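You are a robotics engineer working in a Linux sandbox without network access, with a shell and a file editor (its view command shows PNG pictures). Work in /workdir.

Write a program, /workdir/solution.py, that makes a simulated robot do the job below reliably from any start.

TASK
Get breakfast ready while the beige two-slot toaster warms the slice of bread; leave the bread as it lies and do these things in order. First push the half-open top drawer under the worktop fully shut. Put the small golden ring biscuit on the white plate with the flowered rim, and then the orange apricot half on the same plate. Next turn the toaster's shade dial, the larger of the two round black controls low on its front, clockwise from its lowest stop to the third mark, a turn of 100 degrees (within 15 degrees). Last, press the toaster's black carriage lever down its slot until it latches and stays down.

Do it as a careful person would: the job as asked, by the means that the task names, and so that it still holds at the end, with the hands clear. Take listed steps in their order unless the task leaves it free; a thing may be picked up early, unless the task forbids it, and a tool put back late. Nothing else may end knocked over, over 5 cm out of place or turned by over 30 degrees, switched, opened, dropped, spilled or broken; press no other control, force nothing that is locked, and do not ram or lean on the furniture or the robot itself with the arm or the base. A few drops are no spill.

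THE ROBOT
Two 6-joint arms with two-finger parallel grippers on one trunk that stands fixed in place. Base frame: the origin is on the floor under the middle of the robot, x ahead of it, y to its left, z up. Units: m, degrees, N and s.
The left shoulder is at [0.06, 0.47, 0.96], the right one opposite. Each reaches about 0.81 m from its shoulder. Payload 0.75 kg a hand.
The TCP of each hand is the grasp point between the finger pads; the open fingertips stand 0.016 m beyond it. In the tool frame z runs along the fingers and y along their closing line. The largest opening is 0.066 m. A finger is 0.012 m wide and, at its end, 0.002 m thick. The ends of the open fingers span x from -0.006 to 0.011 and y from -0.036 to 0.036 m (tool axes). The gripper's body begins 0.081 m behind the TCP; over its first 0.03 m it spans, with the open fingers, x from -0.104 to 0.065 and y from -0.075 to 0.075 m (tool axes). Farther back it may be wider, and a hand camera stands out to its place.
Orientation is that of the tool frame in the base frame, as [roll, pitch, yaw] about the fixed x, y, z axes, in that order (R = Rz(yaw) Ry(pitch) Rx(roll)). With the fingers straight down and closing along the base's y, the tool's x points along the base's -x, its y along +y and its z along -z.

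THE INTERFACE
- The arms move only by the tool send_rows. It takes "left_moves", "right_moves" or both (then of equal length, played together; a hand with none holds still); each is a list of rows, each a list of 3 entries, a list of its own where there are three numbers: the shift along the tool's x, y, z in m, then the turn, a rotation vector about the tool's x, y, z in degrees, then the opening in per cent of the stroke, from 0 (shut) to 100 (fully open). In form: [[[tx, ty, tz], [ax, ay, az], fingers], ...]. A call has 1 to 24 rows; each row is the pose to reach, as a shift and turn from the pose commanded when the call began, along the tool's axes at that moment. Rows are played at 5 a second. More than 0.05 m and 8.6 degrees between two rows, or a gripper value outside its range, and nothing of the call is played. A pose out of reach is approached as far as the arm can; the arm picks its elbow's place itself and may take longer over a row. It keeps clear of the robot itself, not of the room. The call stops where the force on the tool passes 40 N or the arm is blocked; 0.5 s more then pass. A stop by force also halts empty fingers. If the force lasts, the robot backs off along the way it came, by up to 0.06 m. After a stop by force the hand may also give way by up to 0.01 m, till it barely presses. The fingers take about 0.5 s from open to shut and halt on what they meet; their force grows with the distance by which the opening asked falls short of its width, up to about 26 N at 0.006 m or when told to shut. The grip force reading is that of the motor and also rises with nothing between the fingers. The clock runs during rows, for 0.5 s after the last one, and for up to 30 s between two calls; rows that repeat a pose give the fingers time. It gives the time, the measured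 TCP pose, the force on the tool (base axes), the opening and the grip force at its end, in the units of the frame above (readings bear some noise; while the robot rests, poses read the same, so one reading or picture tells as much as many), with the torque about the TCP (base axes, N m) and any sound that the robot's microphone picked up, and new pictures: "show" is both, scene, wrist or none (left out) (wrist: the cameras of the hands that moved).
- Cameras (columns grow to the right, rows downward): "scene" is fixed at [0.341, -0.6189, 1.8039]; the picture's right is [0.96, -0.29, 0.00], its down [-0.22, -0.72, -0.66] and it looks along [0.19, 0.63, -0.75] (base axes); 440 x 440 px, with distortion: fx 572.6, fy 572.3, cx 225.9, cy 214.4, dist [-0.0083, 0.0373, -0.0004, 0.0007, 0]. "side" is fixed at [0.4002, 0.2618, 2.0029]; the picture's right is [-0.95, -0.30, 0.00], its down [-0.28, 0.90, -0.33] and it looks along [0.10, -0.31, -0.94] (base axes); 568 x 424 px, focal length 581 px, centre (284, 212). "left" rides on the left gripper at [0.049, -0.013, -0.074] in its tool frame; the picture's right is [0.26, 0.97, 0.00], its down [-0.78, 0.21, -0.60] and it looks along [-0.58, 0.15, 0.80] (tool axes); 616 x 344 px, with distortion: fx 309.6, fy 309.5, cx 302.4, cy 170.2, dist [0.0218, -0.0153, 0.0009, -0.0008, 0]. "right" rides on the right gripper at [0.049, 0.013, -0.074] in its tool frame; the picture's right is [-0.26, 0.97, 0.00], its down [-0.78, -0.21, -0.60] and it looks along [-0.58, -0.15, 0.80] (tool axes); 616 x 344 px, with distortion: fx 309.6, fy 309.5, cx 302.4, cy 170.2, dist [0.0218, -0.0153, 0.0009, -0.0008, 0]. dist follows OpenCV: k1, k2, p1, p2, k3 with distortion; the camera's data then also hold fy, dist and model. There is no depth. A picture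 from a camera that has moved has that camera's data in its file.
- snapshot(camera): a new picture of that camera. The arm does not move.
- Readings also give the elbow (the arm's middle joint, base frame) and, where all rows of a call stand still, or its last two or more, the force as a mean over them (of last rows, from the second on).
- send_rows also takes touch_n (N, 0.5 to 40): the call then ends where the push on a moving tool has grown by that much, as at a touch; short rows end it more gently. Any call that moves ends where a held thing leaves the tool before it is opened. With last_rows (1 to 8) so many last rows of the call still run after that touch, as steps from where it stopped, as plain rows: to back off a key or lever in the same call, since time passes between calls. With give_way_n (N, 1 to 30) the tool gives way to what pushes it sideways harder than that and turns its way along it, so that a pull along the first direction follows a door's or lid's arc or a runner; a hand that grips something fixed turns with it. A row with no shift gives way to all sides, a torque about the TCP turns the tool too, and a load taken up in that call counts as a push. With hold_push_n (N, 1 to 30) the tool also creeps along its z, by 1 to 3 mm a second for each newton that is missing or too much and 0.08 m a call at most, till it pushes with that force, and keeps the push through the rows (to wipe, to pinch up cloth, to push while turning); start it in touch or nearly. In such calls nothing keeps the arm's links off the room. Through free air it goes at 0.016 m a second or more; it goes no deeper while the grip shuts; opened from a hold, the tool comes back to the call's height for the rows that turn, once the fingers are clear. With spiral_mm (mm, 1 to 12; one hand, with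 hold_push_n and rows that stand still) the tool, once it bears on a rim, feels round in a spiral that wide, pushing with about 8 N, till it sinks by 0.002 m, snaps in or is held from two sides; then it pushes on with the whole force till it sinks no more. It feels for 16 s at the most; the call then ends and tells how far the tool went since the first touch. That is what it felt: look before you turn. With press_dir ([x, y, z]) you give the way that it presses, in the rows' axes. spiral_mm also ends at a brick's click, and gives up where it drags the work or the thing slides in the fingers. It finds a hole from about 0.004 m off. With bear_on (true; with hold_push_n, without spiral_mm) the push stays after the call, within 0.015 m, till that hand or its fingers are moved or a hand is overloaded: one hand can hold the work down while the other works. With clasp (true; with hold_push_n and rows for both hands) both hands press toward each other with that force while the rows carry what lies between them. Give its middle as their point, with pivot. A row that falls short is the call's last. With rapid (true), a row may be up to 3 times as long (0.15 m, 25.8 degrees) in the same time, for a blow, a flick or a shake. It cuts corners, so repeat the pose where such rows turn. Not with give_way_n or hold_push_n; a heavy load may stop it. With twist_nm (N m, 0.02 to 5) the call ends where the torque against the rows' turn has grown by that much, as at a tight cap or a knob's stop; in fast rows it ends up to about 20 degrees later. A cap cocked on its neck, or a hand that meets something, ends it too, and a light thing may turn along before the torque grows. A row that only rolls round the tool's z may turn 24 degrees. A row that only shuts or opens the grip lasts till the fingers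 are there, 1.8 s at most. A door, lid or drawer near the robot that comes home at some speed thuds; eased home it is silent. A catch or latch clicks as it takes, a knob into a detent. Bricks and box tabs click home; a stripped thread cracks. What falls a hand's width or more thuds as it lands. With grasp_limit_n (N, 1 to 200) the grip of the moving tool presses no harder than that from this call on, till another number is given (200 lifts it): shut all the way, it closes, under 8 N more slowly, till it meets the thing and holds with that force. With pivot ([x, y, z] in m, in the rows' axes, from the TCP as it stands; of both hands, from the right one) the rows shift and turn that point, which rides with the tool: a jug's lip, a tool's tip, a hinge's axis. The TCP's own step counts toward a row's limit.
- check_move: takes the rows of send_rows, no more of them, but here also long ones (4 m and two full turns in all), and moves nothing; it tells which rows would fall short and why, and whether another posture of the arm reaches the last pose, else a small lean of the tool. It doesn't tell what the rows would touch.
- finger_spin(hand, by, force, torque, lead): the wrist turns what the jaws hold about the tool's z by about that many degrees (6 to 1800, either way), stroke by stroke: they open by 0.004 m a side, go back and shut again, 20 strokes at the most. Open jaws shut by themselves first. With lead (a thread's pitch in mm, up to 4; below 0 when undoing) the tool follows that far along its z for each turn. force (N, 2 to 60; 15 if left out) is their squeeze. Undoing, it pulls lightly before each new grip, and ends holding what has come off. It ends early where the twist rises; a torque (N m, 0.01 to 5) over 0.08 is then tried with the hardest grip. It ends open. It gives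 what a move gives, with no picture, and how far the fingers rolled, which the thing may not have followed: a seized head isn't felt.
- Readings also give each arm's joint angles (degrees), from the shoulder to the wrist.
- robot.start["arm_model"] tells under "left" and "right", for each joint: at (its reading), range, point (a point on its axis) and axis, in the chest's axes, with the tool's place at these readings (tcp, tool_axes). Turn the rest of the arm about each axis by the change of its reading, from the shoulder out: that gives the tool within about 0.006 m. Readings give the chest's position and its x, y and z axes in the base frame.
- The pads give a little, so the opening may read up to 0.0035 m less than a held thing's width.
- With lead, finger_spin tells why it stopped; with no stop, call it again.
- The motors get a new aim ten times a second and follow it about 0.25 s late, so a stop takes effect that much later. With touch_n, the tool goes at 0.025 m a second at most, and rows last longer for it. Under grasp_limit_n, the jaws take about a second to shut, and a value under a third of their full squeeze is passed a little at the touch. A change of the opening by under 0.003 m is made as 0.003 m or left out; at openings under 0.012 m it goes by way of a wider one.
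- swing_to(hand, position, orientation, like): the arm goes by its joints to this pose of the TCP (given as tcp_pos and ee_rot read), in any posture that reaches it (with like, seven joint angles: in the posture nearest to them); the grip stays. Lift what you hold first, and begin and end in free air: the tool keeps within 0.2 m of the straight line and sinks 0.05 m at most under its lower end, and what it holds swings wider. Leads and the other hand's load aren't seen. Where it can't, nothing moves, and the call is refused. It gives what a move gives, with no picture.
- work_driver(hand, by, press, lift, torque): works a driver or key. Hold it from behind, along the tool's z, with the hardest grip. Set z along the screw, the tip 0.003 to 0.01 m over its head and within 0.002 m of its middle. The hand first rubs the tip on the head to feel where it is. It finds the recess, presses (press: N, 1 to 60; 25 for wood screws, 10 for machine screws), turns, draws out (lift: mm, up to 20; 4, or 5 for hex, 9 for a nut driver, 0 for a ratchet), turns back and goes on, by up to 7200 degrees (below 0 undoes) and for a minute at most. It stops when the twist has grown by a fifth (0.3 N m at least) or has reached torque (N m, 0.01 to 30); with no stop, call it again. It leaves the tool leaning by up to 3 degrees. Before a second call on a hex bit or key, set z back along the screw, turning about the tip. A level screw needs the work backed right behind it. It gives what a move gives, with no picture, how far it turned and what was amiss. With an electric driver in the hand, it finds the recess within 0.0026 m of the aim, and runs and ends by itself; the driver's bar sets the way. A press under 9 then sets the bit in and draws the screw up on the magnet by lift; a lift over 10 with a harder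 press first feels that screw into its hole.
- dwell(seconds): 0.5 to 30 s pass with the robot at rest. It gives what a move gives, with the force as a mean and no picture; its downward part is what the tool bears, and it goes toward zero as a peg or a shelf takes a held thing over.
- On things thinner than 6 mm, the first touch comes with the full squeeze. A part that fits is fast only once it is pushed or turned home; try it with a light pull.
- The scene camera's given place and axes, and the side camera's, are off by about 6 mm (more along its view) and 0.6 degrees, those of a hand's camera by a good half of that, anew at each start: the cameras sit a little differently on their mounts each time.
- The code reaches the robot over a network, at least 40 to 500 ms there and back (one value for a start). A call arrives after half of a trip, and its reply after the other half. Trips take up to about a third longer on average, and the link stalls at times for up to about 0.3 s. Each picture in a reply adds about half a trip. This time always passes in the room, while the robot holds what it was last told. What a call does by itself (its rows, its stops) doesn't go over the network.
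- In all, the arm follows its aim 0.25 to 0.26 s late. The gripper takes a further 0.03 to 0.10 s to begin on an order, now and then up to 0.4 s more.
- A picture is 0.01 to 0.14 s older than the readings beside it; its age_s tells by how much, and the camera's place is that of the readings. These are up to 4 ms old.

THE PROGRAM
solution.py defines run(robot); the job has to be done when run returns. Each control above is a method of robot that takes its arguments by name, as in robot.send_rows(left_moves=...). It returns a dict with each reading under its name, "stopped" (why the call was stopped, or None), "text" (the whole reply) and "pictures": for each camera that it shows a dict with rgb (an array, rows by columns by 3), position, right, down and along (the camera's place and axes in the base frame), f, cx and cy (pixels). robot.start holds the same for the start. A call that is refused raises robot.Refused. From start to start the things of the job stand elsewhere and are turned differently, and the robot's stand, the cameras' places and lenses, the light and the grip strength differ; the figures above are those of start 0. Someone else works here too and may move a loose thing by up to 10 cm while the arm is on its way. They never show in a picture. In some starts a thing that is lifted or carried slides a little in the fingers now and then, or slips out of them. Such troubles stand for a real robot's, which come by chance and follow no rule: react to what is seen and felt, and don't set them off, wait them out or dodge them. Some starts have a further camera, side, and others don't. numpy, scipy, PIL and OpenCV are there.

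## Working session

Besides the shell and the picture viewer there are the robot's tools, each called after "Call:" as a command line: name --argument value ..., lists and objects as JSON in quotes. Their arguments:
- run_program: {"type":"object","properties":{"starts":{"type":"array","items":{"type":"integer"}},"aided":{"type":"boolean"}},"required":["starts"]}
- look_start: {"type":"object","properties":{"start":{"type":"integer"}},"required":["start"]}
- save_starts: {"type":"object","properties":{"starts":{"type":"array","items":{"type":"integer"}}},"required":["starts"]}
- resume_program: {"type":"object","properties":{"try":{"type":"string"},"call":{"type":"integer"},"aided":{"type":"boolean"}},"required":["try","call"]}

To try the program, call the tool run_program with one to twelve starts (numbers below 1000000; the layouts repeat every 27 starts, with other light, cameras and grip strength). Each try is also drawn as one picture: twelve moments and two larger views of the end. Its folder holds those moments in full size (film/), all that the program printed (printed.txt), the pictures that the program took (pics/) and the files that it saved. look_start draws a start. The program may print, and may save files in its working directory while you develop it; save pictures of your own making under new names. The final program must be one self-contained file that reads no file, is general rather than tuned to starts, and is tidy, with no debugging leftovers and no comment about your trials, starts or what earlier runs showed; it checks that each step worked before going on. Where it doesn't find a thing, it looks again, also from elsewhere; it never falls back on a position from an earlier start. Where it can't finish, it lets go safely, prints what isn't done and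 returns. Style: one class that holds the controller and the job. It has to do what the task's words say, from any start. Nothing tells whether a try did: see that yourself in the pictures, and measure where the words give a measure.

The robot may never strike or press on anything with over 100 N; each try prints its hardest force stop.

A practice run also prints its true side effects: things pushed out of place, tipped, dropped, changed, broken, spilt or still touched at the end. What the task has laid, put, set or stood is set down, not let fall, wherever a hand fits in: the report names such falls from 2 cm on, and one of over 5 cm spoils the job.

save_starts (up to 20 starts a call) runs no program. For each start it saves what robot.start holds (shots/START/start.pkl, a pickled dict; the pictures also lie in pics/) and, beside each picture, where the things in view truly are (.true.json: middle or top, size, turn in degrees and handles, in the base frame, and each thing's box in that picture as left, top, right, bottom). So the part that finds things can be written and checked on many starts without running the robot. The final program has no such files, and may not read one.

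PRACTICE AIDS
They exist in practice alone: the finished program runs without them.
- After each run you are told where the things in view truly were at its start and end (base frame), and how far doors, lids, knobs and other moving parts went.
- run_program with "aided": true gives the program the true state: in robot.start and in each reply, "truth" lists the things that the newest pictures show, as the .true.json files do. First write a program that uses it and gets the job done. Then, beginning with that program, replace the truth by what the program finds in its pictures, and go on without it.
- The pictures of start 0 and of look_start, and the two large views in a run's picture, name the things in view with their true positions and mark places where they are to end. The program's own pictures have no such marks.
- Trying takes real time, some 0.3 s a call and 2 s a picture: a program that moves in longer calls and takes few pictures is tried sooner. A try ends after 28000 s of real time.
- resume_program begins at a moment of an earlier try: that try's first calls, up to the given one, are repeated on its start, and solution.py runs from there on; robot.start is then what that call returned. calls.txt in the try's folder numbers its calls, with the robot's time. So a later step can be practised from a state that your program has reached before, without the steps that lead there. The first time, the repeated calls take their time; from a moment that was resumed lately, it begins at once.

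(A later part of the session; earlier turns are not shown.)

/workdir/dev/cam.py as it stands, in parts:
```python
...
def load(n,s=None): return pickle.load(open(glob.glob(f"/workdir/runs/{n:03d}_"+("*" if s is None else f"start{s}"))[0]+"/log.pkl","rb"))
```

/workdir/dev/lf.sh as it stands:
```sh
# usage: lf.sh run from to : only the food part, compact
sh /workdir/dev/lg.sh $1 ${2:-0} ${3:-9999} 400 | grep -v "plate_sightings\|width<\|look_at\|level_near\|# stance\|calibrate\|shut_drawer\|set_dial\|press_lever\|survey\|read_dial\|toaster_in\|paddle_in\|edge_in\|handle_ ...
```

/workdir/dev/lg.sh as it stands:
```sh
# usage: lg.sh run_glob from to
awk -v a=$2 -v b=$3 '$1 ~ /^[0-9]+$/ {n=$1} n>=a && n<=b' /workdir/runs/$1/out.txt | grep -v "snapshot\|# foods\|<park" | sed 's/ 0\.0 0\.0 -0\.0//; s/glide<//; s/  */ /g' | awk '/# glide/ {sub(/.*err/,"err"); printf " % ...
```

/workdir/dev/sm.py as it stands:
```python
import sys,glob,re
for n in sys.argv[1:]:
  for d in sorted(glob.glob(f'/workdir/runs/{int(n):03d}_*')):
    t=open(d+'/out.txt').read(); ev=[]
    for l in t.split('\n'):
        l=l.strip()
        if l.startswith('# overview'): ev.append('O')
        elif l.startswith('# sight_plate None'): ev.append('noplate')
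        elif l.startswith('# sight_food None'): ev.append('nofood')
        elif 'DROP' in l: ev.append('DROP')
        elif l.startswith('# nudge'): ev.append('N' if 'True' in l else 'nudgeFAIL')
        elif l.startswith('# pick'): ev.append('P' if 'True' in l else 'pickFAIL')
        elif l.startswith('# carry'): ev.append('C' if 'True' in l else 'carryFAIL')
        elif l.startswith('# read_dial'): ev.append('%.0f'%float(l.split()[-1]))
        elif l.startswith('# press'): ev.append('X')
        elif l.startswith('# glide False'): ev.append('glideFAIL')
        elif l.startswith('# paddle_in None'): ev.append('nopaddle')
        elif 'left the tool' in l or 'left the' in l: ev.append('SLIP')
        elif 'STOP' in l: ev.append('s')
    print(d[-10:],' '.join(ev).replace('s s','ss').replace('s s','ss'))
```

Call:
run_program --starts '[48,51,53,54,56,58,59,60,61,62]'

```text
start 48: the program ran to its end; ended at 439 s after 398 calls; force stops 1, the hardest at 40 N; side effects: none; picture: runs/028_start48/film.png
truly, at the start (base frame, m): top right sink run drawer middle [0.732, -0.206, 0.778], slid to 0.09 (shut 0.0, open 0.475); ring biscuit middle [0.623, 0.312, 0.915], turned -64.0 degrees; floral plate middle [0.66, 0.1, 0.92], turned 90.0 degrees; apricot half middle [0.607, -0.139, 0.918], turned 178.0 degrees; toaster browning dial middle [0.692, -0.15, 0.948], turned to 0.0 degrees (shut 0.0, open 250.0); toaster lever middle [0.801, -0.12, 1.036], slid to -0.0 (shut 0.0, open 0.076); tongs middle [0.635, 0.506, 0.925], turned 90.0 degrees
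truly, at the end (base frame, m): top right sink run drawer middle [0.822, -0.206, 0.778], slid to 0.0 (shut 0.0, open 0.475); ring biscuit middle [0.64, 0.174, 0.929], turned -72.0 degrees; floral plate middle [0.66, 0.1, 0.92], turned 90.0 degrees; apricot half middle [0.648, 0.075, 0.923], turned 146.0 degrees; toaster browning dial middle [0.692, -0.15, 0.948], turned to 100.1 degrees (shut 0.0, open 250.0); toaster lever middle [0.801, -0.12, 0.961], slid to 0.0754 (shut 0.0, open 0.076); tongs middle [0.635, 0.506, 0.925], turned 90.0 degrees
truly, parts that move: top right sink run drawer slides from 0 (shut) to 475 (open) mm: 90 at the start, 0 to 90 on the way, 0 at the end; toaster browning dial turns from 0 (shut) to 250 (open) degrees: 0 at the start, 0 to 101 on the way, 100.1 at the end; toaster lever slides from 0 (shut) to 76 (open) mm: -0 at the start, -0 to 76 on the way, 75.4 at the end; right hot plate heat dial turns from 210 (shut) to 0 (open) degrees: 210 at the start, 210 to 210 on the way, 210 at the end; waffle iron switch slides from 0 (shut) to 14 (open) mm: -0 at the start, -0 to -0 on the way, -0 at the end; waffle iron lid turns from 0 (shut) to 102 (open) degrees: -0 at the start, -0 to -0 on the way, -0 at the end; toaster cancel button slides from 0 (shut) to 2 (open) mm: -0 at the start, -0 to -0 on the way, -0 at the end; blender speed dial turns from 0 (shut) to 120 (open) degrees: 0 at the start, 0 to 0 on the way, 0 at the end
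Breakfast is ready.

start 51: the program ran to its end; ended at 632 s after 522 calls; force stops 2, the hardest at 40 N; side effects: none; picture: runs/028_start51/film.png
truly, at the start (base frame, m): top right sink run drawer middle [0.732, -0.206, 0.778], slid to 0.09 (shut 0.0, open 0.475); ring biscuit middle [0.714, 0.304, 0.915], turned -28.0 degrees; floral plate middle [0.66, 0.1, 0.92], turned 90.0 degrees; apricot half middle [0.622, -0.143, 0.918], turned 17.0 degrees; toaster browning dial middle [0.692, -0.15, 0.948], turned to 0.0 degrees (shut 0.0, open 250.0); toaster lever middle [0.801, -0.12, 1.036], slid to -0.0 (shut 0.0, open 0.076); tongs middle [0.635, 0.506, 0.925], turned 90.0 degrees
truly, at the end (base frame, m): top right sink run drawer middle [0.822, -0.206, 0.778], slid to 0.0 (shut 0.0, open 0.475); ring biscuit middle [0.646, 0.128, 0.92], turned -45.0 degrees; floral plate middle [0.661, 0.101, 0.92], turned 90.0 degrees; apricot half middle [0.654, 0.072, 0.923], turned -86.0 degrees; toaster browning dial middle [0.692, -0.15, 0.948], turned to 99.8 degrees (shut 0.0, open 250.0); toaster lever middle [0.801, -0.12, 0.961], slid to 0.0754 (shut 0.0, open 0.076); tongs middle [0.635, 0.506, 0.925], turned 90.0 degrees
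truly, parts that move: top right sink run drawer slides from 0 (shut) to 475 (open) mm: 90 at the start, 0 to 90 on the way, 0 at the end; toaster browning dial turns from 0 (shut) to 250 (open) degrees: 0 at the start, 0 to 99.8 on the way, 99.8 at the end; toaster lever slides from 0 (shut) to 76 (open) mm: -0 at the start, -0 to 76 on the way, 75.4 at the end; right hot plate heat dial turns from 210 (shut) to 0 (open) degrees: 210 at the start, 210 to 210 on the way, 210 at the end; waffle iron switch slides from 0 (shut) to 14 (open) mm: -0 at the start, -0 to -0 on the way, -0 at the end; toaster cancel button slides from 0 (shut) to 2 (open) mm: -0 at the start, -0 to -0 on the way, -0 at the end; waffle iron lid turns from 0 (shut) to 102 (open) degrees: -0 at the start, -0 to -0 on the way, -0 at the end; blender speed dial turns from 0 (shut) to 120 (open) degrees: 0 at the start, 0 to 0 on the way, 0 at the end
Breakfast is ready.

start 53: the program ran to its end; ended at 447 s after 337 calls; force stops 8, the hardest at 40 N; side effects: none; picture: runs/028_start53/film.png
truly, at the start (base frame, m): top right sink run drawer middle [0.732, -0.206, 0.778], slid to 0.09 (shut 0.0, open 0.475); ring biscuit middle [0.688, 0.286, 0.915], turned 120.0 degrees; floral plate middle [0.66, 0.1, 0.92], turned 90.0 degrees; apricot half middle [0.638, -0.149, 0.918], turned -71.0 degrees; toaster browning dial middle [0.692, -0.15, 0.948], turned to 0.0 degrees (shut 0.0, open 250.0); toaster lever middle [0.801, -0.12, 1.036], slid to -0.0 (shut 0.0, open 0.076); tongs middle [0.635, 0.506, 0.925], turned 90.0 degrees
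truly, at the end (base frame, m): top right sink run drawer middle [0.822, -0.206, 0.778], slid to 0.0 (shut 0.0, open 0.475); ring biscuit middle [0.659, 0.129, 0.928], turned 122.0 degrees; floral plate middle [0.671, 0.058, 0.92], turned 89.0 degrees; apricot half middle [0.648, 0.045, 0.923], turned -70.0 degrees; toaster browning dial middle [0.692, -0.15, 0.948], turned to 100.1 degrees (shut 0.0, open 250.0); toaster lever middle [0.801, -0.12, 0.961], slid to 0.0754 (shut 0.0, open 0.076); tongs middle [0.635, 0.506, 0.925], turned 90.0 degrees
truly, parts that move: top right sink run drawer slides from 0 (shut) to 475 (open) mm: 90 at the start, -0 to 90 on the way, 0 at the end; toaster browning dial turns from 0 (shut) to 250 (open) degrees: 0 at the start, 0 to 100.4 on the way, 100.1 at the end; toaster lever slides from 0 (shut) to 76 (open) mm: -0 at the start, -0 to 76 on the way, 75.4 at the end; right hot plate heat dial turns from 210 (shut) to 0 (open) degrees: 210 at the start, 210 to 210 on the way, 210 at the end; waffle iron switch slides from 0 (shut) to 14 (open) mm: -0 at the start, -0 to -0 on the way, -0 at the end; waffle iron lid turns from 0 (shut) to 102 (open) degrees: -0 at the start, -0 to -0 on the way, -0 at the end; toaster cancel button slides from 0 (shut) to 2 (open) mm: -0 at the start, -0 to -0 on the way, -0 at the end; blender speed dial turns from 0 (shut) to 120 (open) degrees: 0 at the start, 0 to 0 on the way, 0 at the end
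Breakfast is ready.

start 54: the program ran to its end; ended at 321 s after 284 calls; force stops 0; side effects: none; picture: runs/028_start54/film.png
truly, at the start (base frame, m): top right sink run drawer middle [0.732, -0.206, 0.778], slid to 0.09 (shut 0.0, open 0.475); ring biscuit middle [0.696, 0.261, 0.915], turned -159.0 degrees; floral plate middle [0.66, 0.1, 0.92], turned 90.0 degrees; apricot half middle [0.609, -0.094, 0.918], turned 25.0 degrees; toaster browning dial middle [0.692, -0.15, 0.948], turned to 0.0 degrees (shut 0.0, open 250.0); toaster lever middle [0.801, -0.12, 1.036], slid to -0.0 (shut 0.0, open 0.076); tongs middle [0.635, 0.506, 0.925], turned 90.0 degrees
truly, at the end (base frame, m): top right sink run drawer middle [0.822, -0.206, 0.778], slid to 0.0 (shut 0.0, open 0.475); ring biscuit middle [0.645, 0.128, 0.92], turned 179.0 degrees; floral plate middle [0.66, 0.1, 0.92], turned 90.0 degrees; apricot half middle [0.635, 0.023, 0.934], turned 25.0 degrees; toaster browning dial middle [0.692, -0.15, 0.948], turned to 99.9 degrees (shut 0.0, open 250.0); toaster lever middle [0.801, -0.12, 0.961], slid to 0.0754 (shut 0.0, open 0.076); tongs middle [0.635, 0.506, 0.925], turned 90.0 degrees
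truly, parts that move: top right sink run drawer slides from 0 (shut) to 475 (open) mm: 90 at the start, 0 to 90 on the way, 0 at the end; toaster browning dial turns from 0 (shut) to 250 (open) degrees: 0 at the start, 0 to 99.9 on the way, 99.9 at the end; toaster lever slides from 0 (shut) to 76 (open) mm: -0 at the start, -0 to 76 on the way, 75.4 at the end; right hot plate heat dial turns from 210 (shut) to 0 (open) degrees: 210 at the start, 210 to 210 on the way, 210 at the end; waffle iron switch slides from 0 (shut) to 14 (open) mm: -0 at the start, -0 to -0 on the way, -0 at the end; toaster cancel button slides from 0 (shut) to 2 (open) mm: -0 at the start, -0 to -0 on the way, -0 at the end; waffle iron lid turns from 0 (shut) to 102 (open) degrees: -0 at the start, -0 to -0 on the way, -0 at the end; blender speed dial turns from 0 (shut) to 120 (open) degrees: 0 at the start, 0 to 0 on the way, 0 at the end
Breakfast is ready.

start 56: the program ran to its end; ended at 1022 s after 761 calls; force stops 69, the hardest at 40 N; side effects: ring biscuit was let fall 2 cm into its place; picture: runs/028_start56/film.png
truly, at the start (base frame, m): top right sink run drawer middle [0.732, -0.206, 0.778], slid to 0.09 (shut 0.0, open 0.475); ring biscuit middle [0.722, 0.274, 0.915], turned 103.0 degrees; floral plate middle [0.66, 0.1, 0.92], turned 90.0 degrees; apricot half middle [0.627, -0.11, 0.918], turned -158.0 degrees; toaster browning dial middle [0.692, -0.15, 0.948], turned to 0.0 degrees (shut 0.0, open 250.0); toaster lever middle [0.801, -0.12, 1.036], slid to -0.0 (shut 0.0, open 0.076); tongs middle [0.635, 0.506, 0.925], turned 90.0 degrees
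truly, at the end (base frame, m): top right sink run drawer middle [0.822, -0.206, 0.778], slid to 0.0001 (shut 0.0, open 0.475); ring biscuit middle [0.68, 0.169, 0.928], turned 85.0 degrees; floral plate middle [0.66, 0.1, 0.92], turned 90.0 degrees; apricot half middle [0.65, 0.073, 0.923], turned 169.0 degrees; toaster browning dial middle [0.692, -0.15, 0.948], turned to 0.0 degrees (shut 0.0, open 250.0); toaster lever middle [0.801, -0.12, 1.036], slid to -0.0 (shut 0.0, open 0.076); tongs middle [0.635, 0.506, 0.925], turned 90.0 degrees
truly, parts that move: top right sink run drawer slides from 0 (shut) to 475 (open) mm: 90 at the start, 0.1 to 90 on the way, 0.1 at the end; toaster browning dial turns from 0 (shut) to 250 (open) degrees: 0 at the start, 0 to 0 on the way, 0 at the end; toaster lever slides from 0 (shut) to 76 (open) mm: -0 at the start, -0 to -0 on the way, -0 at the end; right hot plate heat dial turns from 210 (shut) to 0 (open) degrees: 210 at the start, 210 to 210 on the way, 210 at the end; waffle iron switch slides from 0 (shut) to 14 (open) mm: -0 at the start, -0 to -0 on the way, -0 at the end; toaster cancel button slides from 0 (shut) to 2 (open) mm: -0 at the start, -0 to -0 on the way, -0 at the end; waffle iron lid turns from 0 (shut) to 102 (open) degrees: -0 at the start, -0 to -0 on the way, -0 at the end; blender speed dial turns from 0 (shut) to 120 (open) degrees: 0 at the start, 0 to 0 on the way, 0 at the end
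Stopped: the apricot half did not get onto the plate. Not done: the apricot onto the plate, setting the dial, pressing the lever.

start 58: the program ran to its end; ended at 455 s after 376 calls; force stops 1, the hardest at 40 N; side effects: none; picture: runs/028_start58/film.png
truly, at the start (base frame, m): top right sink run drawer middle [0.732, -0.206, 0.778], slid to 0.09 (shut 0.0, open 0.475); ring biscuit middle [0.661, 0.305, 0.915], turned -122.0 degrees; floral plate middle [0.652, 0.108, 0.92], turned -90.0 degrees; apricot half middle [0.627, -0.14, 0.918], turned 125.0 degrees; toaster browning dial middle [0.692, -0.15, 0.948], turned to 0.0 degrees (shut 0.0, open 250.0); toaster lever middle [0.801, -0.12, 1.036], slid to -0.0 (shut 0.0, open 0.076); tongs middle [0.635, 0.506, 0.925], turned 90.0 degrees
truly, at the end (base frame, m): top right sink run drawer middle [0.822, -0.206, 0.778], slid to 0.0001 (shut 0.0, open 0.475); ring biscuit middle [0.652, 0.107, 0.92], turned -61.0 degrees; floral plate middle [0.665, 0.081, 0.92], turned -90.0 degrees; apricot half middle [0.633, 0.056, 0.923], turned 139.0 degrees; toaster browning dial middle [0.692, -0.15, 0.948], turned to 99.9 degrees (shut 0.0, open 250.0); toaster lever middle [0.801, -0.12, 0.961], slid to 0.0754 (shut 0.0, open 0.076); tongs middle [0.635, 0.506, 0.925], turned 90.0 degrees
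truly, parts that move: top right sink run drawer slides from 0 (shut) to 475 (open) mm: 90 at the start, 0.1 to 90 on the way, 0.1 at the end; toaster browning dial turns from 0 (shut) to 250 (open) degrees: 0 at the start, 0 to 99.9 on the way, 99.9 at the end; toaster lever slides from 0 (shut) to 76 (open) mm: -0 at the start, -0 to 76 on the way, 75.4 at the end; right hot plate heat dial turns from 210 (shut) to 0 (open) degrees: 210 at the start, 210 to 210 on the way, 210 at the end; waffle iron switch slides from 0 (shut) to 14 (open) mm: -0 at the start, -0 to -0 on the way, -0 at the end; waffle iron lid turns from 0 (shut) to 102 (open) degrees: -0 at the start, -0 to -0 on the way, -0 at the end; toaster cancel button slides from 0 (shut) to 2 (open) mm: -0 at the start, -0 to -0 on the way, -0 at the end; blender speed dial turns from 0 (shut) to 120 (open) degrees: 0 at the start, 0 to 0 on the way, 0 at the end
Breakfast is ready.

start 59: the program ran to its end; ended at 478 s after 419 calls; force stops 0; side effects: none; picture: runs/028_start59/film.png
truly, at the start (base frame, m): top right sink run drawer middle [0.732, -0.206, 0.778], slid to 0.09 (shut 0.0, open 0.475); ring biscuit middle [0.73, 0.248, 0.915], turned -174.0 degrees; floral plate middle [0.66, 0.1, 0.92], turned 90.0 degrees; apricot half middle [0.636, -0.072, 0.918], turned -55.0 degrees; toaster browning dial middle [0.692, -0.15, 0.948], turned to 0.0 degrees (shut 0.0, open 250.0); toaster lever middle [0.801, -0.12, 1.036], slid to -0.0 (shut 0.0, open 0.076); tongs middle [0.635, 0.506, 0.925], turned 90.0 degrees
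truly, at the end (base frame, m): top right sink run drawer middle [0.822, -0.206, 0.778], slid to 0.0 (shut 0.0, open 0.475); ring biscuit middle [0.69, 0.122, 0.92], turned -119.0 degrees; floral plate middle [0.661, 0.103, 0.92], turned 90.0 degrees; apricot half middle [0.651, 0.077, 0.923], turned -37.0 degrees; toaster browning dial middle [0.692, -0.151, 0.948], turned to 99.9 degrees (shut 0.0, open 250.0); toaster lever middle [0.801, -0.12, 0.961], slid to 0.0754 (shut 0.0, open 0.076); tongs middle [0.635, 0.506, 0.925], turned 90.0 degrees
truly, parts that move: top right sink run drawer slides from 0 (shut) to 475 (open) mm: 90 at the start, 0 to 90 on the way, 0 at the end; toaster browning dial turns from 0 (shut) to 250 (open) degrees: 0 at the start, 0 to 99.9 on the way, 99.9 at the end; toaster lever slides from 0 (shut) to 76 (open) mm: -0 at the start, -0 to 76 on the way, 75.4 at the end; right hot plate heat dial turns from 210 (shut) to 0 (open) degrees: 210 at the start, 210 to 210 on the way, 210 at the end; waffle iron switch slides from 0 (shut) to 14 (open) mm: -0 at the start, -0 to -0 on the way, -0 at the end; toaster cancel button slides from 0 (shut) to 2 (open) mm: -0 at the start, -0 to -0 on the way, -0 at the end; waffle iron lid turns from 0 (shut) to 102 (open) degrees: -0 at the start, -0 to -0 on the way, -0 at the end; blender speed dial turns from 0 (shut) to 120 (open) degrees: 0 at the start, 0 to 0 on the way, 0 at the end
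Breakfast is ready.

start 60: the program ran to its end; ended at 558 s after 488 calls; force stops 0; side effects: none; picture: runs/028_start60/film.png
truly, at the start (base frame, m): top right sink run drawer middle [0.732, -0.206, 0.778], slid to 0.09 (shut 0.0, open 0.475); ring biscuit middle [0.688, 0.323, 0.915], turned 119.0 degrees; floral plate middle [0.66, 0.1, 0.92], turned 90.0 degrees; apricot half middle [0.651, -0.134, 0.918], turned 144.0 degrees; toaster browning dial middle [0.692, -0.15, 0.948], turned to 0.0 degrees (shut 0.0, open 250.0); toaster lever middle [0.801, -0.12, 1.036], slid to -0.0 (shut 0.0, open 0.076); tongs middle [0.635, 0.506, 0.925], turned 90.0 degrees
truly, at the end (base frame, m): top right sink run drawer middle [0.822, -0.206, 0.778], slid to 0.0 (shut 0.0, open 0.475); ring biscuit middle [0.642, 0.132, 0.92], turned 179.0 degrees; floral plate middle [0.661, 0.103, 0.92], turned 89.0 degrees; apricot half middle [0.672, 0.082, 0.923], turned 127.0 degrees; toaster browning dial middle [0.692, -0.15, 0.948], turned to 99.9 degrees (shut 0.0, open 250.0); toaster lever middle [0.801, -0.12, 0.961], slid to 0.0754 (shut 0.0, open 0.076); tongs middle [0.635, 0.506, 0.925], turned 90.0 degrees
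truly, parts that move: top right sink run drawer slides from 0 (shut) to 475 (open) mm: 90 at the start, -0 to 90 on the way, 0 at the end; toaster browning dial turns from 0 (shut) to 250 (open) degrees: 0 at the start, 0 to 99.9 on the way, 99.9 at the end; toaster lever slides from 0 (shut) to 76 (open) mm: -0 at the start, -0 to 75.9 on the way, 75.4 at the end; right hot plate heat dial turns from 210 (shut) to 0 (open) degrees: 210 at the start, 210 to 210 on the way, 210 at the end; waffle iron switch slides from 0 (shut) to 14 (open) mm: -0 at the start, -0 to -0 on the way, -0 at the end; toaster cancel button slides from 0 (shut) to 2 (open) mm: -0 at the start, -0 to -0 on the way, -0 at the end; waffle iron lid turns from 0 (shut) to 102 (open) degrees: -0 at the start, -0 to -0 on the way, -0 at the end; blender speed dial turns from 0 (shut) to 120 (open) degrees: 0 at the start, 0 to 0 on the way, 0 at the end
Breakfast is ready.

start 61: the program ran to its end; ended at 437 s after 418 calls; force stops 4, the hardest at 40 N; side effects: none; picture: runs/028_start61/film.png
truly, at the start (base frame, m): top right sink run drawer middle [0.732, -0.206, 0.778], slid to 0.09 (shut 0.0, open 0.475); ring biscuit middle [0.675, 0.249, 0.915], turned 114.0 degrees; floral plate middle [0.66, 0.1, 0.92], turned 90.0 degrees; apricot half middle [0.614, -0.105, 0.918], turned -175.0 degrees; toaster browning dial middle [0.692, -0.15, 0.948], turned to 0.0 degrees (shut 0.0, open 250.0); toaster lever middle [0.801, -0.12, 1.036], slid to -0.0 (shut 0.0, open 0.076); tongs middle [0.635, 0.506, 0.925], turned 90.0 degrees
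truly, at the end (base frame, m): top right sink run drawer middle [0.822, -0.206, 0.778], slid to 0.0001 (shut 0.0, open 0.475); ring biscuit middle [0.657, 0.183, 0.932], turned 121.0 degrees; floral plate middle [0.66, 0.1, 0.92], turned 90.0 degrees; apricot half middle [0.636, 0.073, 0.923], turned 171.0 degrees; toaster browning dial middle [0.692, -0.15, 0.948], turned to 99.9 degrees (shut 0.0, open 250.0); toaster lever middle [0.801, -0.12, 0.961], slid to 0.0754 (shut 0.0, open 0.076); tongs middle [0.635, 0.506, 0.925], turned 90.0 degrees
truly, parts that move: top right sink run drawer slides from 0 (shut) to 475 (open) mm: 90 at the start, 0.1 to 90 on the way, 0.1 at the end; toaster browning dial turns from 0 (shut) to 250 (open) degrees: 0 at the start, 0 to 99.9 on the way, 99.9 at the end; toaster lever slides from 0 (shut) to 76 (open) mm: -0 at the start, -0 to 76 on the way, 75.4 at the end; right hot plate heat dial turns from 210 (shut) to 0 (open) degrees: 210 at the start, 210 to 210 on the way, 210 at the end; waffle iron switch slides from 0 (shut) to 14 (open) mm: -0 at the start, -0 to -0 on the way, -0 at the end; toaster cancel button slides from 0 (shut) to 2 (open) mm: -0 at the start, -0 to -0 on the way, -0 at the end; waffle iron lid turns from 0 (shut) to 102 (open) degrees: -0 at the start, -0 to -0 on the way, -0 at the end; blender speed dial turns from 0 (shut) to 120 (open) degrees: 0 at the start, 0 to 0 on the way, 0 at the end
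Breakfast is ready.

start 62: the program ran to its end; ended at 467 s after 360 calls; force stops 3, the hardest at 40 N; side effects: none; picture: runs/028_start62/film.png
truly, at the start (base frame, m): top right sink run drawer middle [0.732, -0.256, 0.778], slid to 0.09 (shut 0.0, open 0.475); ring biscuit middle [0.671, 0.229, 0.915], turned 20.0 degrees; floral plate middle [0.66, 0.05, 0.92], turned 90.0 degrees; apricot half middle [0.612, -0.096, 0.918], turned -159.0 degrees; toaster browning dial middle [0.692, -0.2, 0.948], turned to 0.0 degrees (shut 0.0, open 250.0); toaster lever middle [0.801, -0.17, 1.036], slid to -0.0 (shut 0.0, open 0.076); tongs middle [0.635, 0.456, 0.925], turned 90.0 degrees
truly, at the end (base frame, m): top right sink run drawer middle [0.822, -0.256, 0.778], slid to 0.0001 (shut 0.0, open 0.475); ring biscuit middle [0.643, 0.08, 0.92], turned -2.0 degrees; floral plate middle [0.66, 0.05, 0.92], turned 90.0 degrees; apricot half middle [0.62, 0.022, 0.923], turned 158.0 degrees; toaster browning dial middle [0.692, -0.2, 0.948], turned to 99.9 degrees (shut 0.0, open 250.0); toaster lever middle [0.801, -0.17, 0.961], slid to 0.0754 (shut 0.0, open 0.076); tongs middle [0.635, 0.456, 0.925], turned 90.0 degrees
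truly, parts that move: top right sink run drawer slides from 0 (shut) to 475 (open) mm: 90 at the start, 0.1 to 90 on the way, 0.1 at the end; toaster browning dial turns from 0 (shut) to 250 (open) degrees: 0 at the start, 0 to 99.9 on the way, 99.9 at the end; toaster lever slides from 0 (shut) to 76 (open) mm: -0 at the start, -0 to 76 on the way, 75.4 at the end; right hot plate heat dial turns from 210 (shut) to 0 (open) degrees: 210 at the start, 210 to 210 on the way, 210 at the end; waffle iron switch slides from 0 (shut) to 14 (open) mm: -0 at the start, -0 to -0 on the way, -0 at the end; waffle iron lid turns from 0 (shut) to 102 (open) degrees: -0 at the start, -0 to -0 on the way, -0 at the end; toaster cancel button slides from 0 (shut) to 2 (open) mm: -0 at the start, -0 to -0 on the way, -0 at the end; blender speed dial turns from 0 (shut) to 120 (open) degrees: 0 at the start, 0 to 0 on the way, 0 at the end
Breakfast is ready.
```

```bash
cd /workdir/dev; python3 sm.py 28 | sed 's/s s/ss/g' | cut -c1-260; grep "# overview\|# foods \[{.*} {\|# sight_food\|# pick\|# carry\|DROP\|# nudge" ../runs/028_start56/out.txt | awk '/# foods/{f=$0;next} /# overview/{print f} {print}' | sed 's/kind=//g; s/place=//g; s/  */ /g' | cut -c1-190 | head -44
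```

```text
28_start48 X O P DROP O O P C O P DROP O P C O P C s O -0 35 66 101 X
28_start51 X O P C O O P C O P DROP O P C O P DROP O P C O P ss C O 1 32 69 100 X
28_start53 s X O P SLIP DROP O P DROP O O P C sssssss O -0 34 66 101 X
28_start54 X O P C O O P DROP O 2 34 66 99 X
28_start56 X O P sssss DROP ss O O P C O s P sss DROP O ss N O ssssss N ssss O ssss N O sssss N ssss O ssss N O ss N ssss O ssssss N O sssss N sss O P C O ss P ssss C sss
28_start58 X O P SLIP DROP O P DROP O P C s O O P C O 2 33 67 100 X
28_start59 X O P DROP O N O P DROP C O O P C O P C O 1 33 67 101 X
28_start60 X O P DROP O P C O O P C O P DROP O P C O P C O -2 34 67 100 X
28_start61 X O P DROP O O P C O P DROP O P C O P C ssss O -0 33 67 100 X
28_start62 X O P C s O O P DROP O P C ss O 0 26 63 100 X
 # foods [{apricot half [ 0.6348 -0.1263 0.917 ] on_rim=[ 0.631 -0.1328 0.931 ]} {ring biscuit [0.725 0.25 0.917] on_rim=[0.7199 0.238 0.931 ]}]
 # overview {ring biscuit [0.725 0.25 0.917] on_rim=[0.7199 0.238 0.931 ]}
 # sight_food {[0.7173 0.2748 0.9115] level=0.9115}
 # pick True
 # DROP 0.62
 # foods [{apricot half [ 0.6349 -0.1264 0.917 ] on_rim=[ 0.6312 -0.1328 0.931 ]} {ring biscuit [0.688 0.1576 0.917 ] on_rim=[0.6835 0.1469 0.931 ]}]
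 # overview {ring biscuit [0.688 0.1576 0.917 ] on_rim=[0.6835 0.1469 0.931 ]}
 # foods [{apricot half [ 0.6348 -0.1263 0.917 ] on_rim=[ 0.631 -0.1328 0.931 ]} {ring biscuit [0.688 0.1577 0.917 ] on_rim=[0.6835 0.147 0.931 ]}]
 # overview {apricot half [ 0.6348 -0.1263 0.917 ] on_rim=[ 0.631 -0.1328 0.931 ]}
 # sight_food {[ 0.6262 -0.1106 0.9085] level=0.9085}
 # pick True
 # carry True
 # foods [{apricot half [ 0.6074 -0.0809 0.917 ] on_rim=[ 0.6041 -0.088 0.931 ]} {ring biscuit [0.6879 0.1573 0.917 ] on_rim=[0.6833 0.1467 0.931 ]}]
 # overview {apricot half [ 0.6074 -0.0809 0.917 ] on_rim=[ 0.6041 -0.088 0.931 ]}
 # sight_food {[ 0.5999 -0.0624 0.9075] level=0.9075}
 # pick True
 # DROP 0.43
 # foods [{apricot half [ 0.6284 -0.0202 0.917 ] on_rim=[ 0.6248 -0.0282 0.931 ]} {ring biscuit [0.688 0.1577 0.917 ] on_rim=[0.6834 0.147 0.931 ]}]
 # overview {apricot half [ 0.6284 -0.0202 0.917 ] on_rim=[ 0.6248 -0.0282 0.931 ]}
 # sight_food {[ 0.6193 -0.0034 0.909 ] level=0.909}
 # sight_food {[0.6124 0. 0.9134] level=0.908}
 # nudge True
 # foods [{apricot half [ 0.6283 -0.0201 0.917 ] on_rim=[ 0.6246 -0.0281 0.931 ]} {ring biscuit [0.6878 0.1576 0.917 ] on_rim=[0.6833 0.1469 0.931 ]}]
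 # overview {apricot half [ 0.6283 -0.0201 0.917 ] on_rim=[ 0.6246 -0.0281 0.931 ]}
 # sight_food {[ 0.6206 -0.0024 0.9075] level=0.9075}
 # sight_food {[ 0.6131 -0.0003 0.9129] level=0.907}
 # nudge True
 # foods [{apricot half [ 0.6283 -0.0202 0.917 ] on_rim=[ 0.6247 -0.0282 0.931 ]} {ring biscuit [0.6877 0.1572 0.917 ] on_rim=[0.6832 0.1465 0.931 ]}]
 # overview {apricot half [ 0.6283 -0.0202 0.917 ] on_rim=[ 0.6247 -0.0282 0.931 ]}
 # sight_food {[ 0.6193 -0.0033 0.909 ] level=0.909}
 # sight_food {[ 0.6129 -0.0002 0.913 ] level=0.9075}
 # nudge True
 # foods [{apricot half [ 0.6286 -0.0201 0.917 ] on_rim=[ 0.6249 -0.0281 0.931 ]} {ring biscuit [0.6879 0.1576 0.917 ] on_rim=[0.6834 0.1469 0.931 ]}]
 # overview {apricot half [ 0.6286 -0.0201 0.917 ] on_rim=[ 0.6249 -0.0281 0.931 ]}
 # sight_food {[ 0.6181 -0.004 0.91 ] level=0.91}
 # sight_food {[0.6118 0.0003 0.9139] level=0.908}
 # nudge True
 # foods [{apricot half [ 0.6286 -0.0202 0.917 ] on_rim=[ 0.6249 -0.0282 0.931 ]} {ring biscuit [0.6878 0.1571 0.917 ] on_rim=[0.6833 0.1464 0.931 ]}]
 # overview {apricot half [ 0.6286 -0.0202 0.917 ] on_rim=[ 0.6249 -0.0282 0.931 ]}
 # sight_food {[ 0.6193 -0.0034 0.909 ] level=0.909}
 # sight_food {[ 0.6125 -0.0002 0.9132] level=0.908}
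 # nudge True
 # foods [{apricot half [ 0.6283 -0.0201 0.917 ] on_rim=[ 0.6246 -0.0281 0.931 ]} {ring biscuit [0.688 0.1574 0.917 ] on_rim=[0.6835 0.1467 0.931 ]}]
 # overview {apricot half [ 0.6283 -0.0201 0.917 ] on_rim=[ 0.6246 -0.0281 0.931 ]}
```

```bash
cd /workdir/dev; sh lf.sh 028_start53 0 9999 140 | sed -n '13,44p'; echo =====; sh lf.sh 028_start58 0 9999 140 | sed -n '13,48p'
```

```text
119 l steady<carry2 [688.4 284.4 961.4] t35.1 F [-12. 4. -6.] w 0.0 7.7 err [0.2 1.6 1.4]
120 l carry2 [662.4 199.1 959.3] t34.8 F [-27. 14. -5.] w 0.0 7.2 err [-0.2 -1.5 0. ]
 # DROP 0.53
121 l steady<fingers<carry2 [662.6 199.6 961. ] t34.9 F [ 3. -1. -1.] w 0.0 7.9
122 l fingers<carry2 [663.1 199.1 961.4] t35.1 F [ 9. -3. 4.] w 0.0543 0.0
123 l steady<fingers<carry2 [663. 199.7 961.2] t35.0 F [-6. 3. -4.] w 0.0543 0.0
124 l fingers<carry2 [663.9 199.6 962.8] t35.3 F [ 6. -2. -1.] w 0.0 1.6
125 l steady<fingers<put [663.9 199.6 962.8] t35.3 F [-5. 2. -4.] w 0.0 1.2
126 l fingers<put [664.1 199.2 963. ] t35.4 F [ 8. -4. 4.] w 0.0567 0.0
127 l shift<put [ 659.6 202. 1002.7] t35.0 F [ 0. -1. -10.] w 0.0567 0.0 err [ 0.6 0.5 -3.4] err [1.1 0. 2. ]
 # overview {kind=ring biscuit place=[0.6749 0.2813 0.917 ] on_rim=[0.6679 0.2693 0.931 ]}
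 # sight_plate [0.6726 0.057 0.931 ]
 # sight_food {place=[0.6887 0.2835 0.908 ] level=0.908}
 # plate_stance {place=[0.6464 0.0787 0.9324] gap=0.014 h-34 t39}
146 l pick [643.8 297.5 960.3] t35.1 F [ 4. -0. 6.] w 0.0657 0.1 err [-0. 0.1 -0. ]
149 l pick [686.5 283.8 936.6] t34.7 F [-27. 8. -2.] w 0.0657 0.1 err [-0.4 -0.5 -0.3]
150 l pick [688.1 282.8 926.9] t35.4 F [ 6. -2. 11.] w 0.0654 0.1 err [ 1. -1. 3.9]
151 l steady<fingers<pick [688.2 282.5 926. ] t35.4 F [-1. 1. -3.] w 0.0657 0.0
152 l fingers<pick [688.1 282.5 927.4] t35.4 F [-5. 1. -0.] w 0.0378 4.8
 # pick True
154 l carry2 [688.4 283.2 956.4] t35.1 F [ 0. 0. -9.] w 0.0378 4.6 err [ 0.1 0.6 -3.9]
155 l carry2 [658.8 147.5 959.3] t37.7 F [-28. 15. -5.] w 0.0378 5.3 err [-1.7 -0.6 -0.8]
 # DROP 0.66
156 l steady<fingers<carry2 [659.3 147.2 960.8] t37.9 F [-0. 1. -1.] w 0.0378 4.2
157 l fingers<carry2 [659.3 147.2 961.9] t38.0 F [ 9. -4. 1.] w 0.0498 0.0
158 l steady<fingers<carry2 [659.3 147.2 960.8] t37.9 F [-5. 3. -4.] w 0.0498 0.0
159 l fingers<carry2 [659.5 147.1 962.2] t38.1 F [ 8. -4. 1.] w 0.0 6.0
160 l steady<fingers<put [659.8 146.9 962.9] t38.2 F [-5. 3. -4.] w 0.0 6.1
161 l fingers<put [659.8 146.9 961.5] t38.3 F [13. -6. 3.] w 0.0522 0.1
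162 l shift<put [654.9 150.9 999.9] t37.8 F [-0. 0. -9.] w 0.0522 0.0 err [ 0.4 0.4 -3.6] err [0.3 0.9 1.2]
 # overview {kind=ring biscuit place=[0.6524 0.1376 0.917 ] on_rim=[0.6458 0.1273 0.931 ]}
 # overview {kind=apricot half place=[ 0.6265 -0.1482 0.917 ] on_rim=[ 0.6201 -0.1552 0.931 ]}
=====
118 l carry2 [647.4 236.9 961.3] t34.9 F [-14. 6. -5.] w 0.0225 0.0 STOP in row 5 (left hand): the held thing left the tool; the commanded p
119 l steady<carry2 [648. 236.7 961.7] t35.1 F [ 9. -3. 1.] w 0.0066 0.0 err [-0.1 6.2 -1.3]
 # DROP 0.43
120 l steady<fingers<carry2 [648.2 236.6 961.9] t35.2 F [-10. 4. -7.] w 0.0 2.2
121 l fingers<carry2 [648.2 236.6 961.9] t35.2 F [ 8. -3. -0.] w 0.0552 0.0
122 l steady<fingers<carry2 [648.2 236.6 961.9] t35.2 F [-5. 3. -4.] w 0.0552 0.2
123 l fingers<carry2 [648.2 236.6 963. ] t35.3 F [ 8. -3. 1.] w 0.0 25.6
124 l steady<fingers<put [648.2 236.6 963. ] t35.3 F [ 8. -2. -0.] w 0.0 26.1
125 l fingers<put [648.2 236.6 963. ] t35.3 F [ 7. -2. 0.] w 0.057 0.1
126 l shift<put [ 642.7 239.7 1007.3] t35.3 F [-4. 2. -8.] w 0.057 0.1 err [-0.1 1.5 1.1] err [-0.7 0.7 4.8]
 # overview {kind=ring biscuit place=[0.6473 0.2765 0.917 ] on_rim=[0.6428 0.2641 0.931 ]}
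 # sight_plate [0.6651 0.08 0.931 ]
 # sight_food {place=[0.654 0.2725 0.9105] level=0.9105}
 # plate_stance {place=[0.6477 0.1086 0.9326] gap=0.0107 h-32 t35}
145 l pick [610. 286.9 962.4] t35.0 F [ 4. -0. 6.] w 0.066 0.0 err [ 0.1 -0.2 -1.4]
148 l pick [651.2 272.3 937.4] t34.8 F [-22. 8. -3.] w 0.066 0.1 err [-1. -0.3 -2.9]
149 l pick [653.5 272. 930. ] t35.6 F [ 6. -1. 13.] w 0.066 0.1 err [ 1. -0.9 4.2]
150 l steady<fingers<pick [653. 271.9 929.3] t35.5 F [ 1. -1. -2.] w 0.066 0.0
151 l fingers<pick [654. 272.5 930.2] t35.7 F [12. -4. -0.] w 0.0378 5.8
 # pick True
153 l carry2 [654.2 272.8 963.4] t35.7 F [-3. 1. -9.] w 0.0378 5.7 err [ 0.3 0.5 -0.2]
154 l carry2 [650.6 202.2 961.6] t35.0 F [-24. 10. -5.] w 0.0378 5.8 err [-0.8 -1. -1.8]
 # DROP 0.42
155 l steady<fingers<carry2 [651. 202.3 961.9] t35.1 F [10. -4. 1.] w 0.0378 6.0
156 l fingers<carry2 [651.2 202.8 961.9] t35.1 F [ 8. -3. 1.] w 0.0498 0.1
157 l steady<fingers<carry2 [651.2 202.8 961.9] t35.1 F [ 9. -4. 1.] w 0.0498 0.1
158 l fingers<carry2 [651.6 203.2 962.7] t35.3 F [ 9. -4. 1.] w 0.0 22.6
159 l steady<fingers<put [651.6 203.2 962.7] t35.3 F [ 7. -3. -0.] w 0.0 22.5
160 l fingers<put [651.9 203.6 962.7] t35.3 F [ 7. -3. -1.] w 0.0519 0.3
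161 l shift<put [ 647.2 207.3 1008. ] t35.4 F [-4. 2. -9.] w 0.0519 0.1 err [0. 0.6 1.9] err [-0.1 1.1 3.2]
 # overview {kind=ring biscuit place=[0.6446 0.2102 0.917 ] on_rim=[0.6401 0.1986 0.931 ]}
 # sight_plate [0.6651 0.08 0.931 ]
 # sight_food {place=[0.6514 0.2024 0.911 ] level=0.911}
 # plate_stance {place=[0.6477 0.1086 0.9326] gap=0.0107 h-32 t35} err [-0.5 -0.8 3.2]
 # sight_plate [0.6651 0.08 0.931 ]
 # sight_food {place=[0.6515 0.2023 0.911 ] level=0.911}
```

```bash
cd /workdir/dev; for s in 53 58; do echo == $s; grep -v "# stance\|# foods\|level_near" ../runs/028_start$s/out.txt | awk '/# overview/{n++} n==1' | grep -v "look_at\|park\|station" | cut -c1-170 | head -30; done; grep -l "left the tool" ../runs/*/out.txt
```

```text
== 53
   # overview {kind=ring biscuit place=[0.6762 0.2818 0.917 ] on_rim=[0.6692 0.2698 0.931 ]}
97 snapshot {'camera': 'scene'} snapshot<plate_sightings
98 snapshot {'camera': 'side'} snapshot<plate_sightings
   # plate_sightings {'scene': array([0.64856777, 0.096     , 0.931     ]), 'side': array([0.67056777, 0.109     , 0.931     ])}
   # sight_plate [0.6576 0.099  0.931 ]
   # glide True goal [ 604.7  249.1 1013.9] err [0.5 1.9 0.3]
   # glide True goal [ 628.9  330.6 1013.9] err [-0.3 -0.5 -2. ]
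   # sight_food {place=[0.6892 0.284  0.908 ] level=0.908}
108 snapshot {'camera': 'scene'} snapshot<plate_sightings<plate_moved
109 snapshot {'camera': 'side'} snapshot<plate_sightings<plate_moved
   # plate_sightings {'scene': array([0.64956777, 0.096     , 0.931     ]), 'side': array([0.67056777, 0.109     , 0.931     ])}
   # plate_stance {place=[0.6401 0.1276 0.9326] gap=0.0106 h-31 t35}
110 l glide<pick [644.1 297.4 959.7] tilt 34.9 F [ 5. -1.  6.] w 0.066 0.0
   # glide True goal [644.4 297.2 960.6] err [-0.  -0.2 -0.2]
112 snapshot {'camera': 'left'} snapshot<look<pick
113 l glide<pick [686.6 282.9 938.3] tilt 35.2 F [-27.   8.  -3.] w 0.066 0.2
   # glide True goal [687.6 284.3 937.6] err [-1.  -0.9  0.3]
114 l glide<pick [687.8 283.1 926.2] tilt 35.3 F [ 9. -1. 11.] w 0.066 0.1
   # glide True goal [687.6 284.3 922.6] err [ 0.4 -1.2  3.8]
115 l steady<fingers<pick [688.1 283.  926.4] tilt 35.4 F [-4.  1. -3.] w 0.066 0.0
116 l fingers<pick [688.4 282.9 927.1] tilt 35.5 F [-11.   3.  -1.] w 0.0423 5.5
117 l width<fingers<pick [688.2 283.  927.4] tilt 35.4 F [-11.   3.   0.] w 0.0423 5.7
   # pick True
118 l glide<carry2 [688.2 283.9 960.9] tilt 35.1 F [-19.   6.  -6.] w 0.0165 0.1 STOP  in row 5 (left hand): the held thing left the tool; the commanded pose is now the m
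119 l steady<glide<carry2 [688.4 284.4 961.4] tilt 35.1 F [-12.   4.  -6.] w 0.0 7.7
   # glide True goal [688.4 283.  960.4] err [0.2 1.6 1.4]
120 l glide<carry2 [662.4 199.1 959.3] tilt 34.8 F [-27.  14.  -5.] w 0.0 7.2
   # glide True goal [662.8 200.6 960.4] err [-0.2 -1.5  0. ]
   # DROP 0.53
121 l steady<fingers<carry2 [662.6 199.6 961. ] tilt 34.9 F [ 3. -1. -1.] w 0.0 7.9
== 58
   # overview {kind=ring biscuit place=[0.6526 0.3082 0.917 ] on_rim=[0.648  0.2954 0.931 ]}
96 snapshot {'camera': 'scene'} snapshot<plate_sightings
97 snapshot {'camera': 'side'} snapshot<plate_sightings
   # plate_sightings {'scene': array([0.64310535, 0.111     , 0.931     ]), 'side': array([0.65210535, 0.114     , 0.931     ])}
   # sight_plate [0.6521 0.106  0.931 ]
   # glide True goal [ 582.   265.5 1014.2] err [ 0.9 -0.2 -0.5]
   # glide True goal [ 604.7  347.4 1014.2] err [-0.3 -0.7 -0.2]
   # sight_food {place=[0.6599 0.3035 0.91  ] level=0.91}
107 snapshot {'camera': 'scene'} snapshot<plate_sightings<plate_moved
108 snapshot {'camera': 'side'} snapshot<plate_sightings<plate_moved
   # plate_sightings {'scene': array([0.64010535, 0.113     , 0.931     ]), 'side': array([0.65210535, 0.114     , 0.931     ])}
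   # plate_stance {place=[0.6346 0.1346 0.9326] gap=0.0106 h-30 t35}
109 l glide<pick [615.2 317.3 961.8] tilt 34.8 F [ 5. -0.  7.] w 0.066 0.0
   # glide True goal [614.9 316.  962.6] err [ 0.3  1.4 -0.8]
111 snapshot {'camera': 'left'} snapshot<look<pick
112 l glide<pick [657.8 304.4 939.1] tilt 34.9 F [-23.   6.  -3.] w 0.066 0.0
   # glide True goal [658.3 304.  939.6] err [-0.3  0.7 -0.1]
113 l glide<pick [659.  303.7 929.3] tilt 35.4 F [ 7. -2. 14.] w 0.0657 0.1
   # glide True goal [658.3 304.  924.6] err [ 0.4 -0.3  4.4]
114 l steady<fingers<pick [658.5 303.7 928.6] tilt 35.3 F [-2.  0. -3.] w 0.066 0.0
115 l fingers<pick [659.1 302.8 930.6] tilt 35.6 F [ 9. -2. -0.] w 0.0432 3.4
116 l width<fingers<pick [659.1 302.8 930.6] tilt 35.6 F [ 8. -2. -1.] w 0.0432 3.2
   # pick True
117 l glide<carry2 [659.3 304.  962.8] tilt 35.5 F [-3.  1. -9.] w 0.0432 2.8
   # glide True goal [658.8 302.9 962.9] err [0.8 1.4 0.2]
118 l glide<carry2 [647.4 236.9 961.3] tilt 34.9 F [-14.   6.  -5.] w 0.0225 0.0 STOP  in row 5 (left hand): the held thing left the tool; the commanded pose is now the m
119 l steady<glide<carry2 [648.  236.7 961.7] tilt 35.1 F [ 9. -3.  1.] w 0.0066 0.0
   # glide True goal [648.4 230.5 963. ] err [-0.1  6.2 -1.3]
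   # DROP 0.43
120 l steady<fingers<carry2 [648.2 236.6 961.9] tilt 35.2 F [-10.   4.  -7.] w 0.0 2.2
../runs/021_start10/out.txt
../runs/021_start16/out.txt
../runs/025_start46/out.txt
../runs/028_start53/out.txt
../runs/028_start58/out.txt
```

```bash
cd /workdir/dev; python3 - <<'EOF'
import pickle
for s in (53,58):
    L=pickle.load(open(f'/workdir/runs/028_start{s}/log.pkl','rb'))
    for i,(n,kw,rep,info) in enumerate(L):
        if rep.get('stopped') and 'left the tool' in rep['stopped']:
            print(s,i,[l for l in rep['text'].split('\n') if not l.startswith(('right','chest','left_j','left_e'))])
            print([ (k,L[k][2].get('time'),L[k][0]) for k in range(i-4,i+2)])
EOF
```

```text
53 118 ['time: 152.9', 'left_tcp_pos: [0.6861, 0.2865, 0.959]', 'left_force: [-19.3, 5.9, -6.2]', 'left_torque: [-0.17, -0.23, -0.07]', 'left_gripper_width: 0.0165', 'left_finger_force: 0.1', "left joints allow a turn about the tool's z of: [170.0, -170.0]", 'stops so far: 1, the hardest at 40 N', 'stopped in row 5 (left hand): the held thing left the tool; the commanded pose is now the measured one']
[(114, 145.6, 'send_rows'), (115, 146.6, 'swing_to'), (116, 149.2, 'send_rows'), (117, 150.2, 'send_rows'), (118, 152.9, 'send_rows'), (119, 153.9, 'swing_to')]
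58 118 ['time: 139.9', 'left_tcp_pos: [0.6491, 0.2433, 0.9608]', 'left_force: [-14.3, 5.7, -5.2]', 'left_torque: [-0.14, -0.29, 0.02]', 'left_gripper_width: 0.0225', 'left_finger_force: 0.0', "left joints allow a turn about the tool's z of: [170.0, -170.0]", 'stopped in row 5 (left hand): the held thing left the tool; the commanded pose is now the measured one']
[(114, 132.6, 'swing_to'), (115, 134.9, 'send_rows'), (116, 135.8, 'send_rows'), (117, 137.5, 'send_rows'), (118, 139.9, 'send_rows'), (119, 140.8, 'swing_to')]
```

```bash
cd /workdir/dev; for s in 10 16; do echo == $s; grep -B7 -A3 "left the tool" ../runs/021_start$s/out.txt | grep -v "#" | cut -c1-170; done; python3 - <<'EOF'
import pickle,numpy as np,cv2
rows=[]
for s in (53,58):
    L=pickle.load(open(f'/workdir/runs/028_start{s}/log.pkl','rb'))
    sc=[(i,rep['pictures']['scene']['rgb']) for i,(n,kw,rep,info) in enumerate(L) if n=='snapshot' and kw['camera']=='scene' and 100<i<140][:2]
    r=[]
    for i,im in sc:
        im=cv2.resize(np.ascontiguousarray(im[90:330,150:400]),None,fx=1.8,fy=1.8); cv2.putText(im,f'{s} call {i}',(5,20),0,.6,(0,255,0),2); r.append(im)
    rows.append(np.hstack(r))
cv2.imwrite('a.png',np.vstack(rows)[...,::-1])
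EOF
```

```text
== 10
184 snapshot {'camera': 'left'} snapshot<look<pick
185 l glide<pick [600.8 -62.1 935.1] tilt 58.7 F [-22.  23.   1.] w 0.0659 0.0 0.0001 0.0 -0.0 apri[600 -65 918]/0
186 l glide<pick [601.8 -63.6 928.2] tilt 59.9 F [ 13. -16.  10.] w 0.0655 0.0 0.0001 0.0 -0.0 apri[600 -65 918]/0
187 l fingers<pick [602.7 -63.6 934.9] tilt 60.2 F [-15.  18.  -2.] w 0.0659 0.1 0.0001 0.0 -0.0 apri[600 -65 918]/0
188 l fingers<pick [604.7 -64.4 941. ] tilt 61.4 F [ 15. -17.   2.] w 0.0107 1.2 0.0001 0.0 -0.0 apri[597 -62 918]/0 STOP  in row 1 (left hand): the held thing left the t
189 l steady<fingers<pick [605.1 -63.6 941.7] tilt 61.3 F [ 11. -13.   2.] w 0.0 5.2 0.0001 0.0 -0.0 apri[596 -61 918]/0
190 l fingers<pick [604.9 -63.7 941.7] tilt 61.2 F [-7.  7. -4.] w 0.0 5.0 0.0001 0.0 -0.0 apri[596 -61 918]/0
191 l fingers<pick [605.1 -63.4 943. ] tilt 61.1 F [-12.  15.  -4.] w 0.0659 0.0 0.0001 0.0 -0.0 apri[596 -61 918]/0
== 16
240 r fingers<set_dial [ 644.6 -147.3  955.6] tilt 57.0 F [10.  8. -3.] w 0.0446 0.1 0.0001 0.0 -0.0
241 r glide<set_dial [ 664.3 -147.7  953.7] tilt 59.0 F [-21. -19.  -1.] w 0.0446 0.0 0.0001 0.0 -0.0
242 r glide<set_dial [ 682.3 -147.   953.1] tilt 58.7 F [-23. -17.  -0.] w 0.0446 0.0 0.0001 0.0 -0.0
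243 r fingers<set_dial [ 681.5 -147.8  949.5] tilt 58.6 F [20. 16. -1.] w 0.0446 0.1 0.0001 0.0 -0.0
244 r fingers<set_dial [ 680.  -149.6  942.2] tilt 57.9 F [14. 13. -3.] w 0.0097 3.5 0.0001 0.2 -0.0
245 r width<fingers<set_dial [ 680.1 -150.7  941.8] tilt 57.6 F [2. 2. 1.] w 0.0 25.2 0.0001 1.1 -0.0 STOP  in row 1 (right hand): the held thing left the tool; the comma
246 r steady<width<fingers<set_dial [ 680.1 -150.7  941.8] tilt 57.6 F [2. 3. 1.] w 0.0 25.7 0.0001 0.9 -0.0
247 r fingers<set_dial [ 679.9 -150.4  942.5] tilt 57.5 F [-19. -16.  -6.] w 0.0 25.2 0.0001 0.6 -0.0
248 r fingers<set_dial [ 681.2 -149.   943.9] tilt 57.9 F [18. 16.  1.] w 0.0437 0.0 0.0001 0.0 -0.0
```

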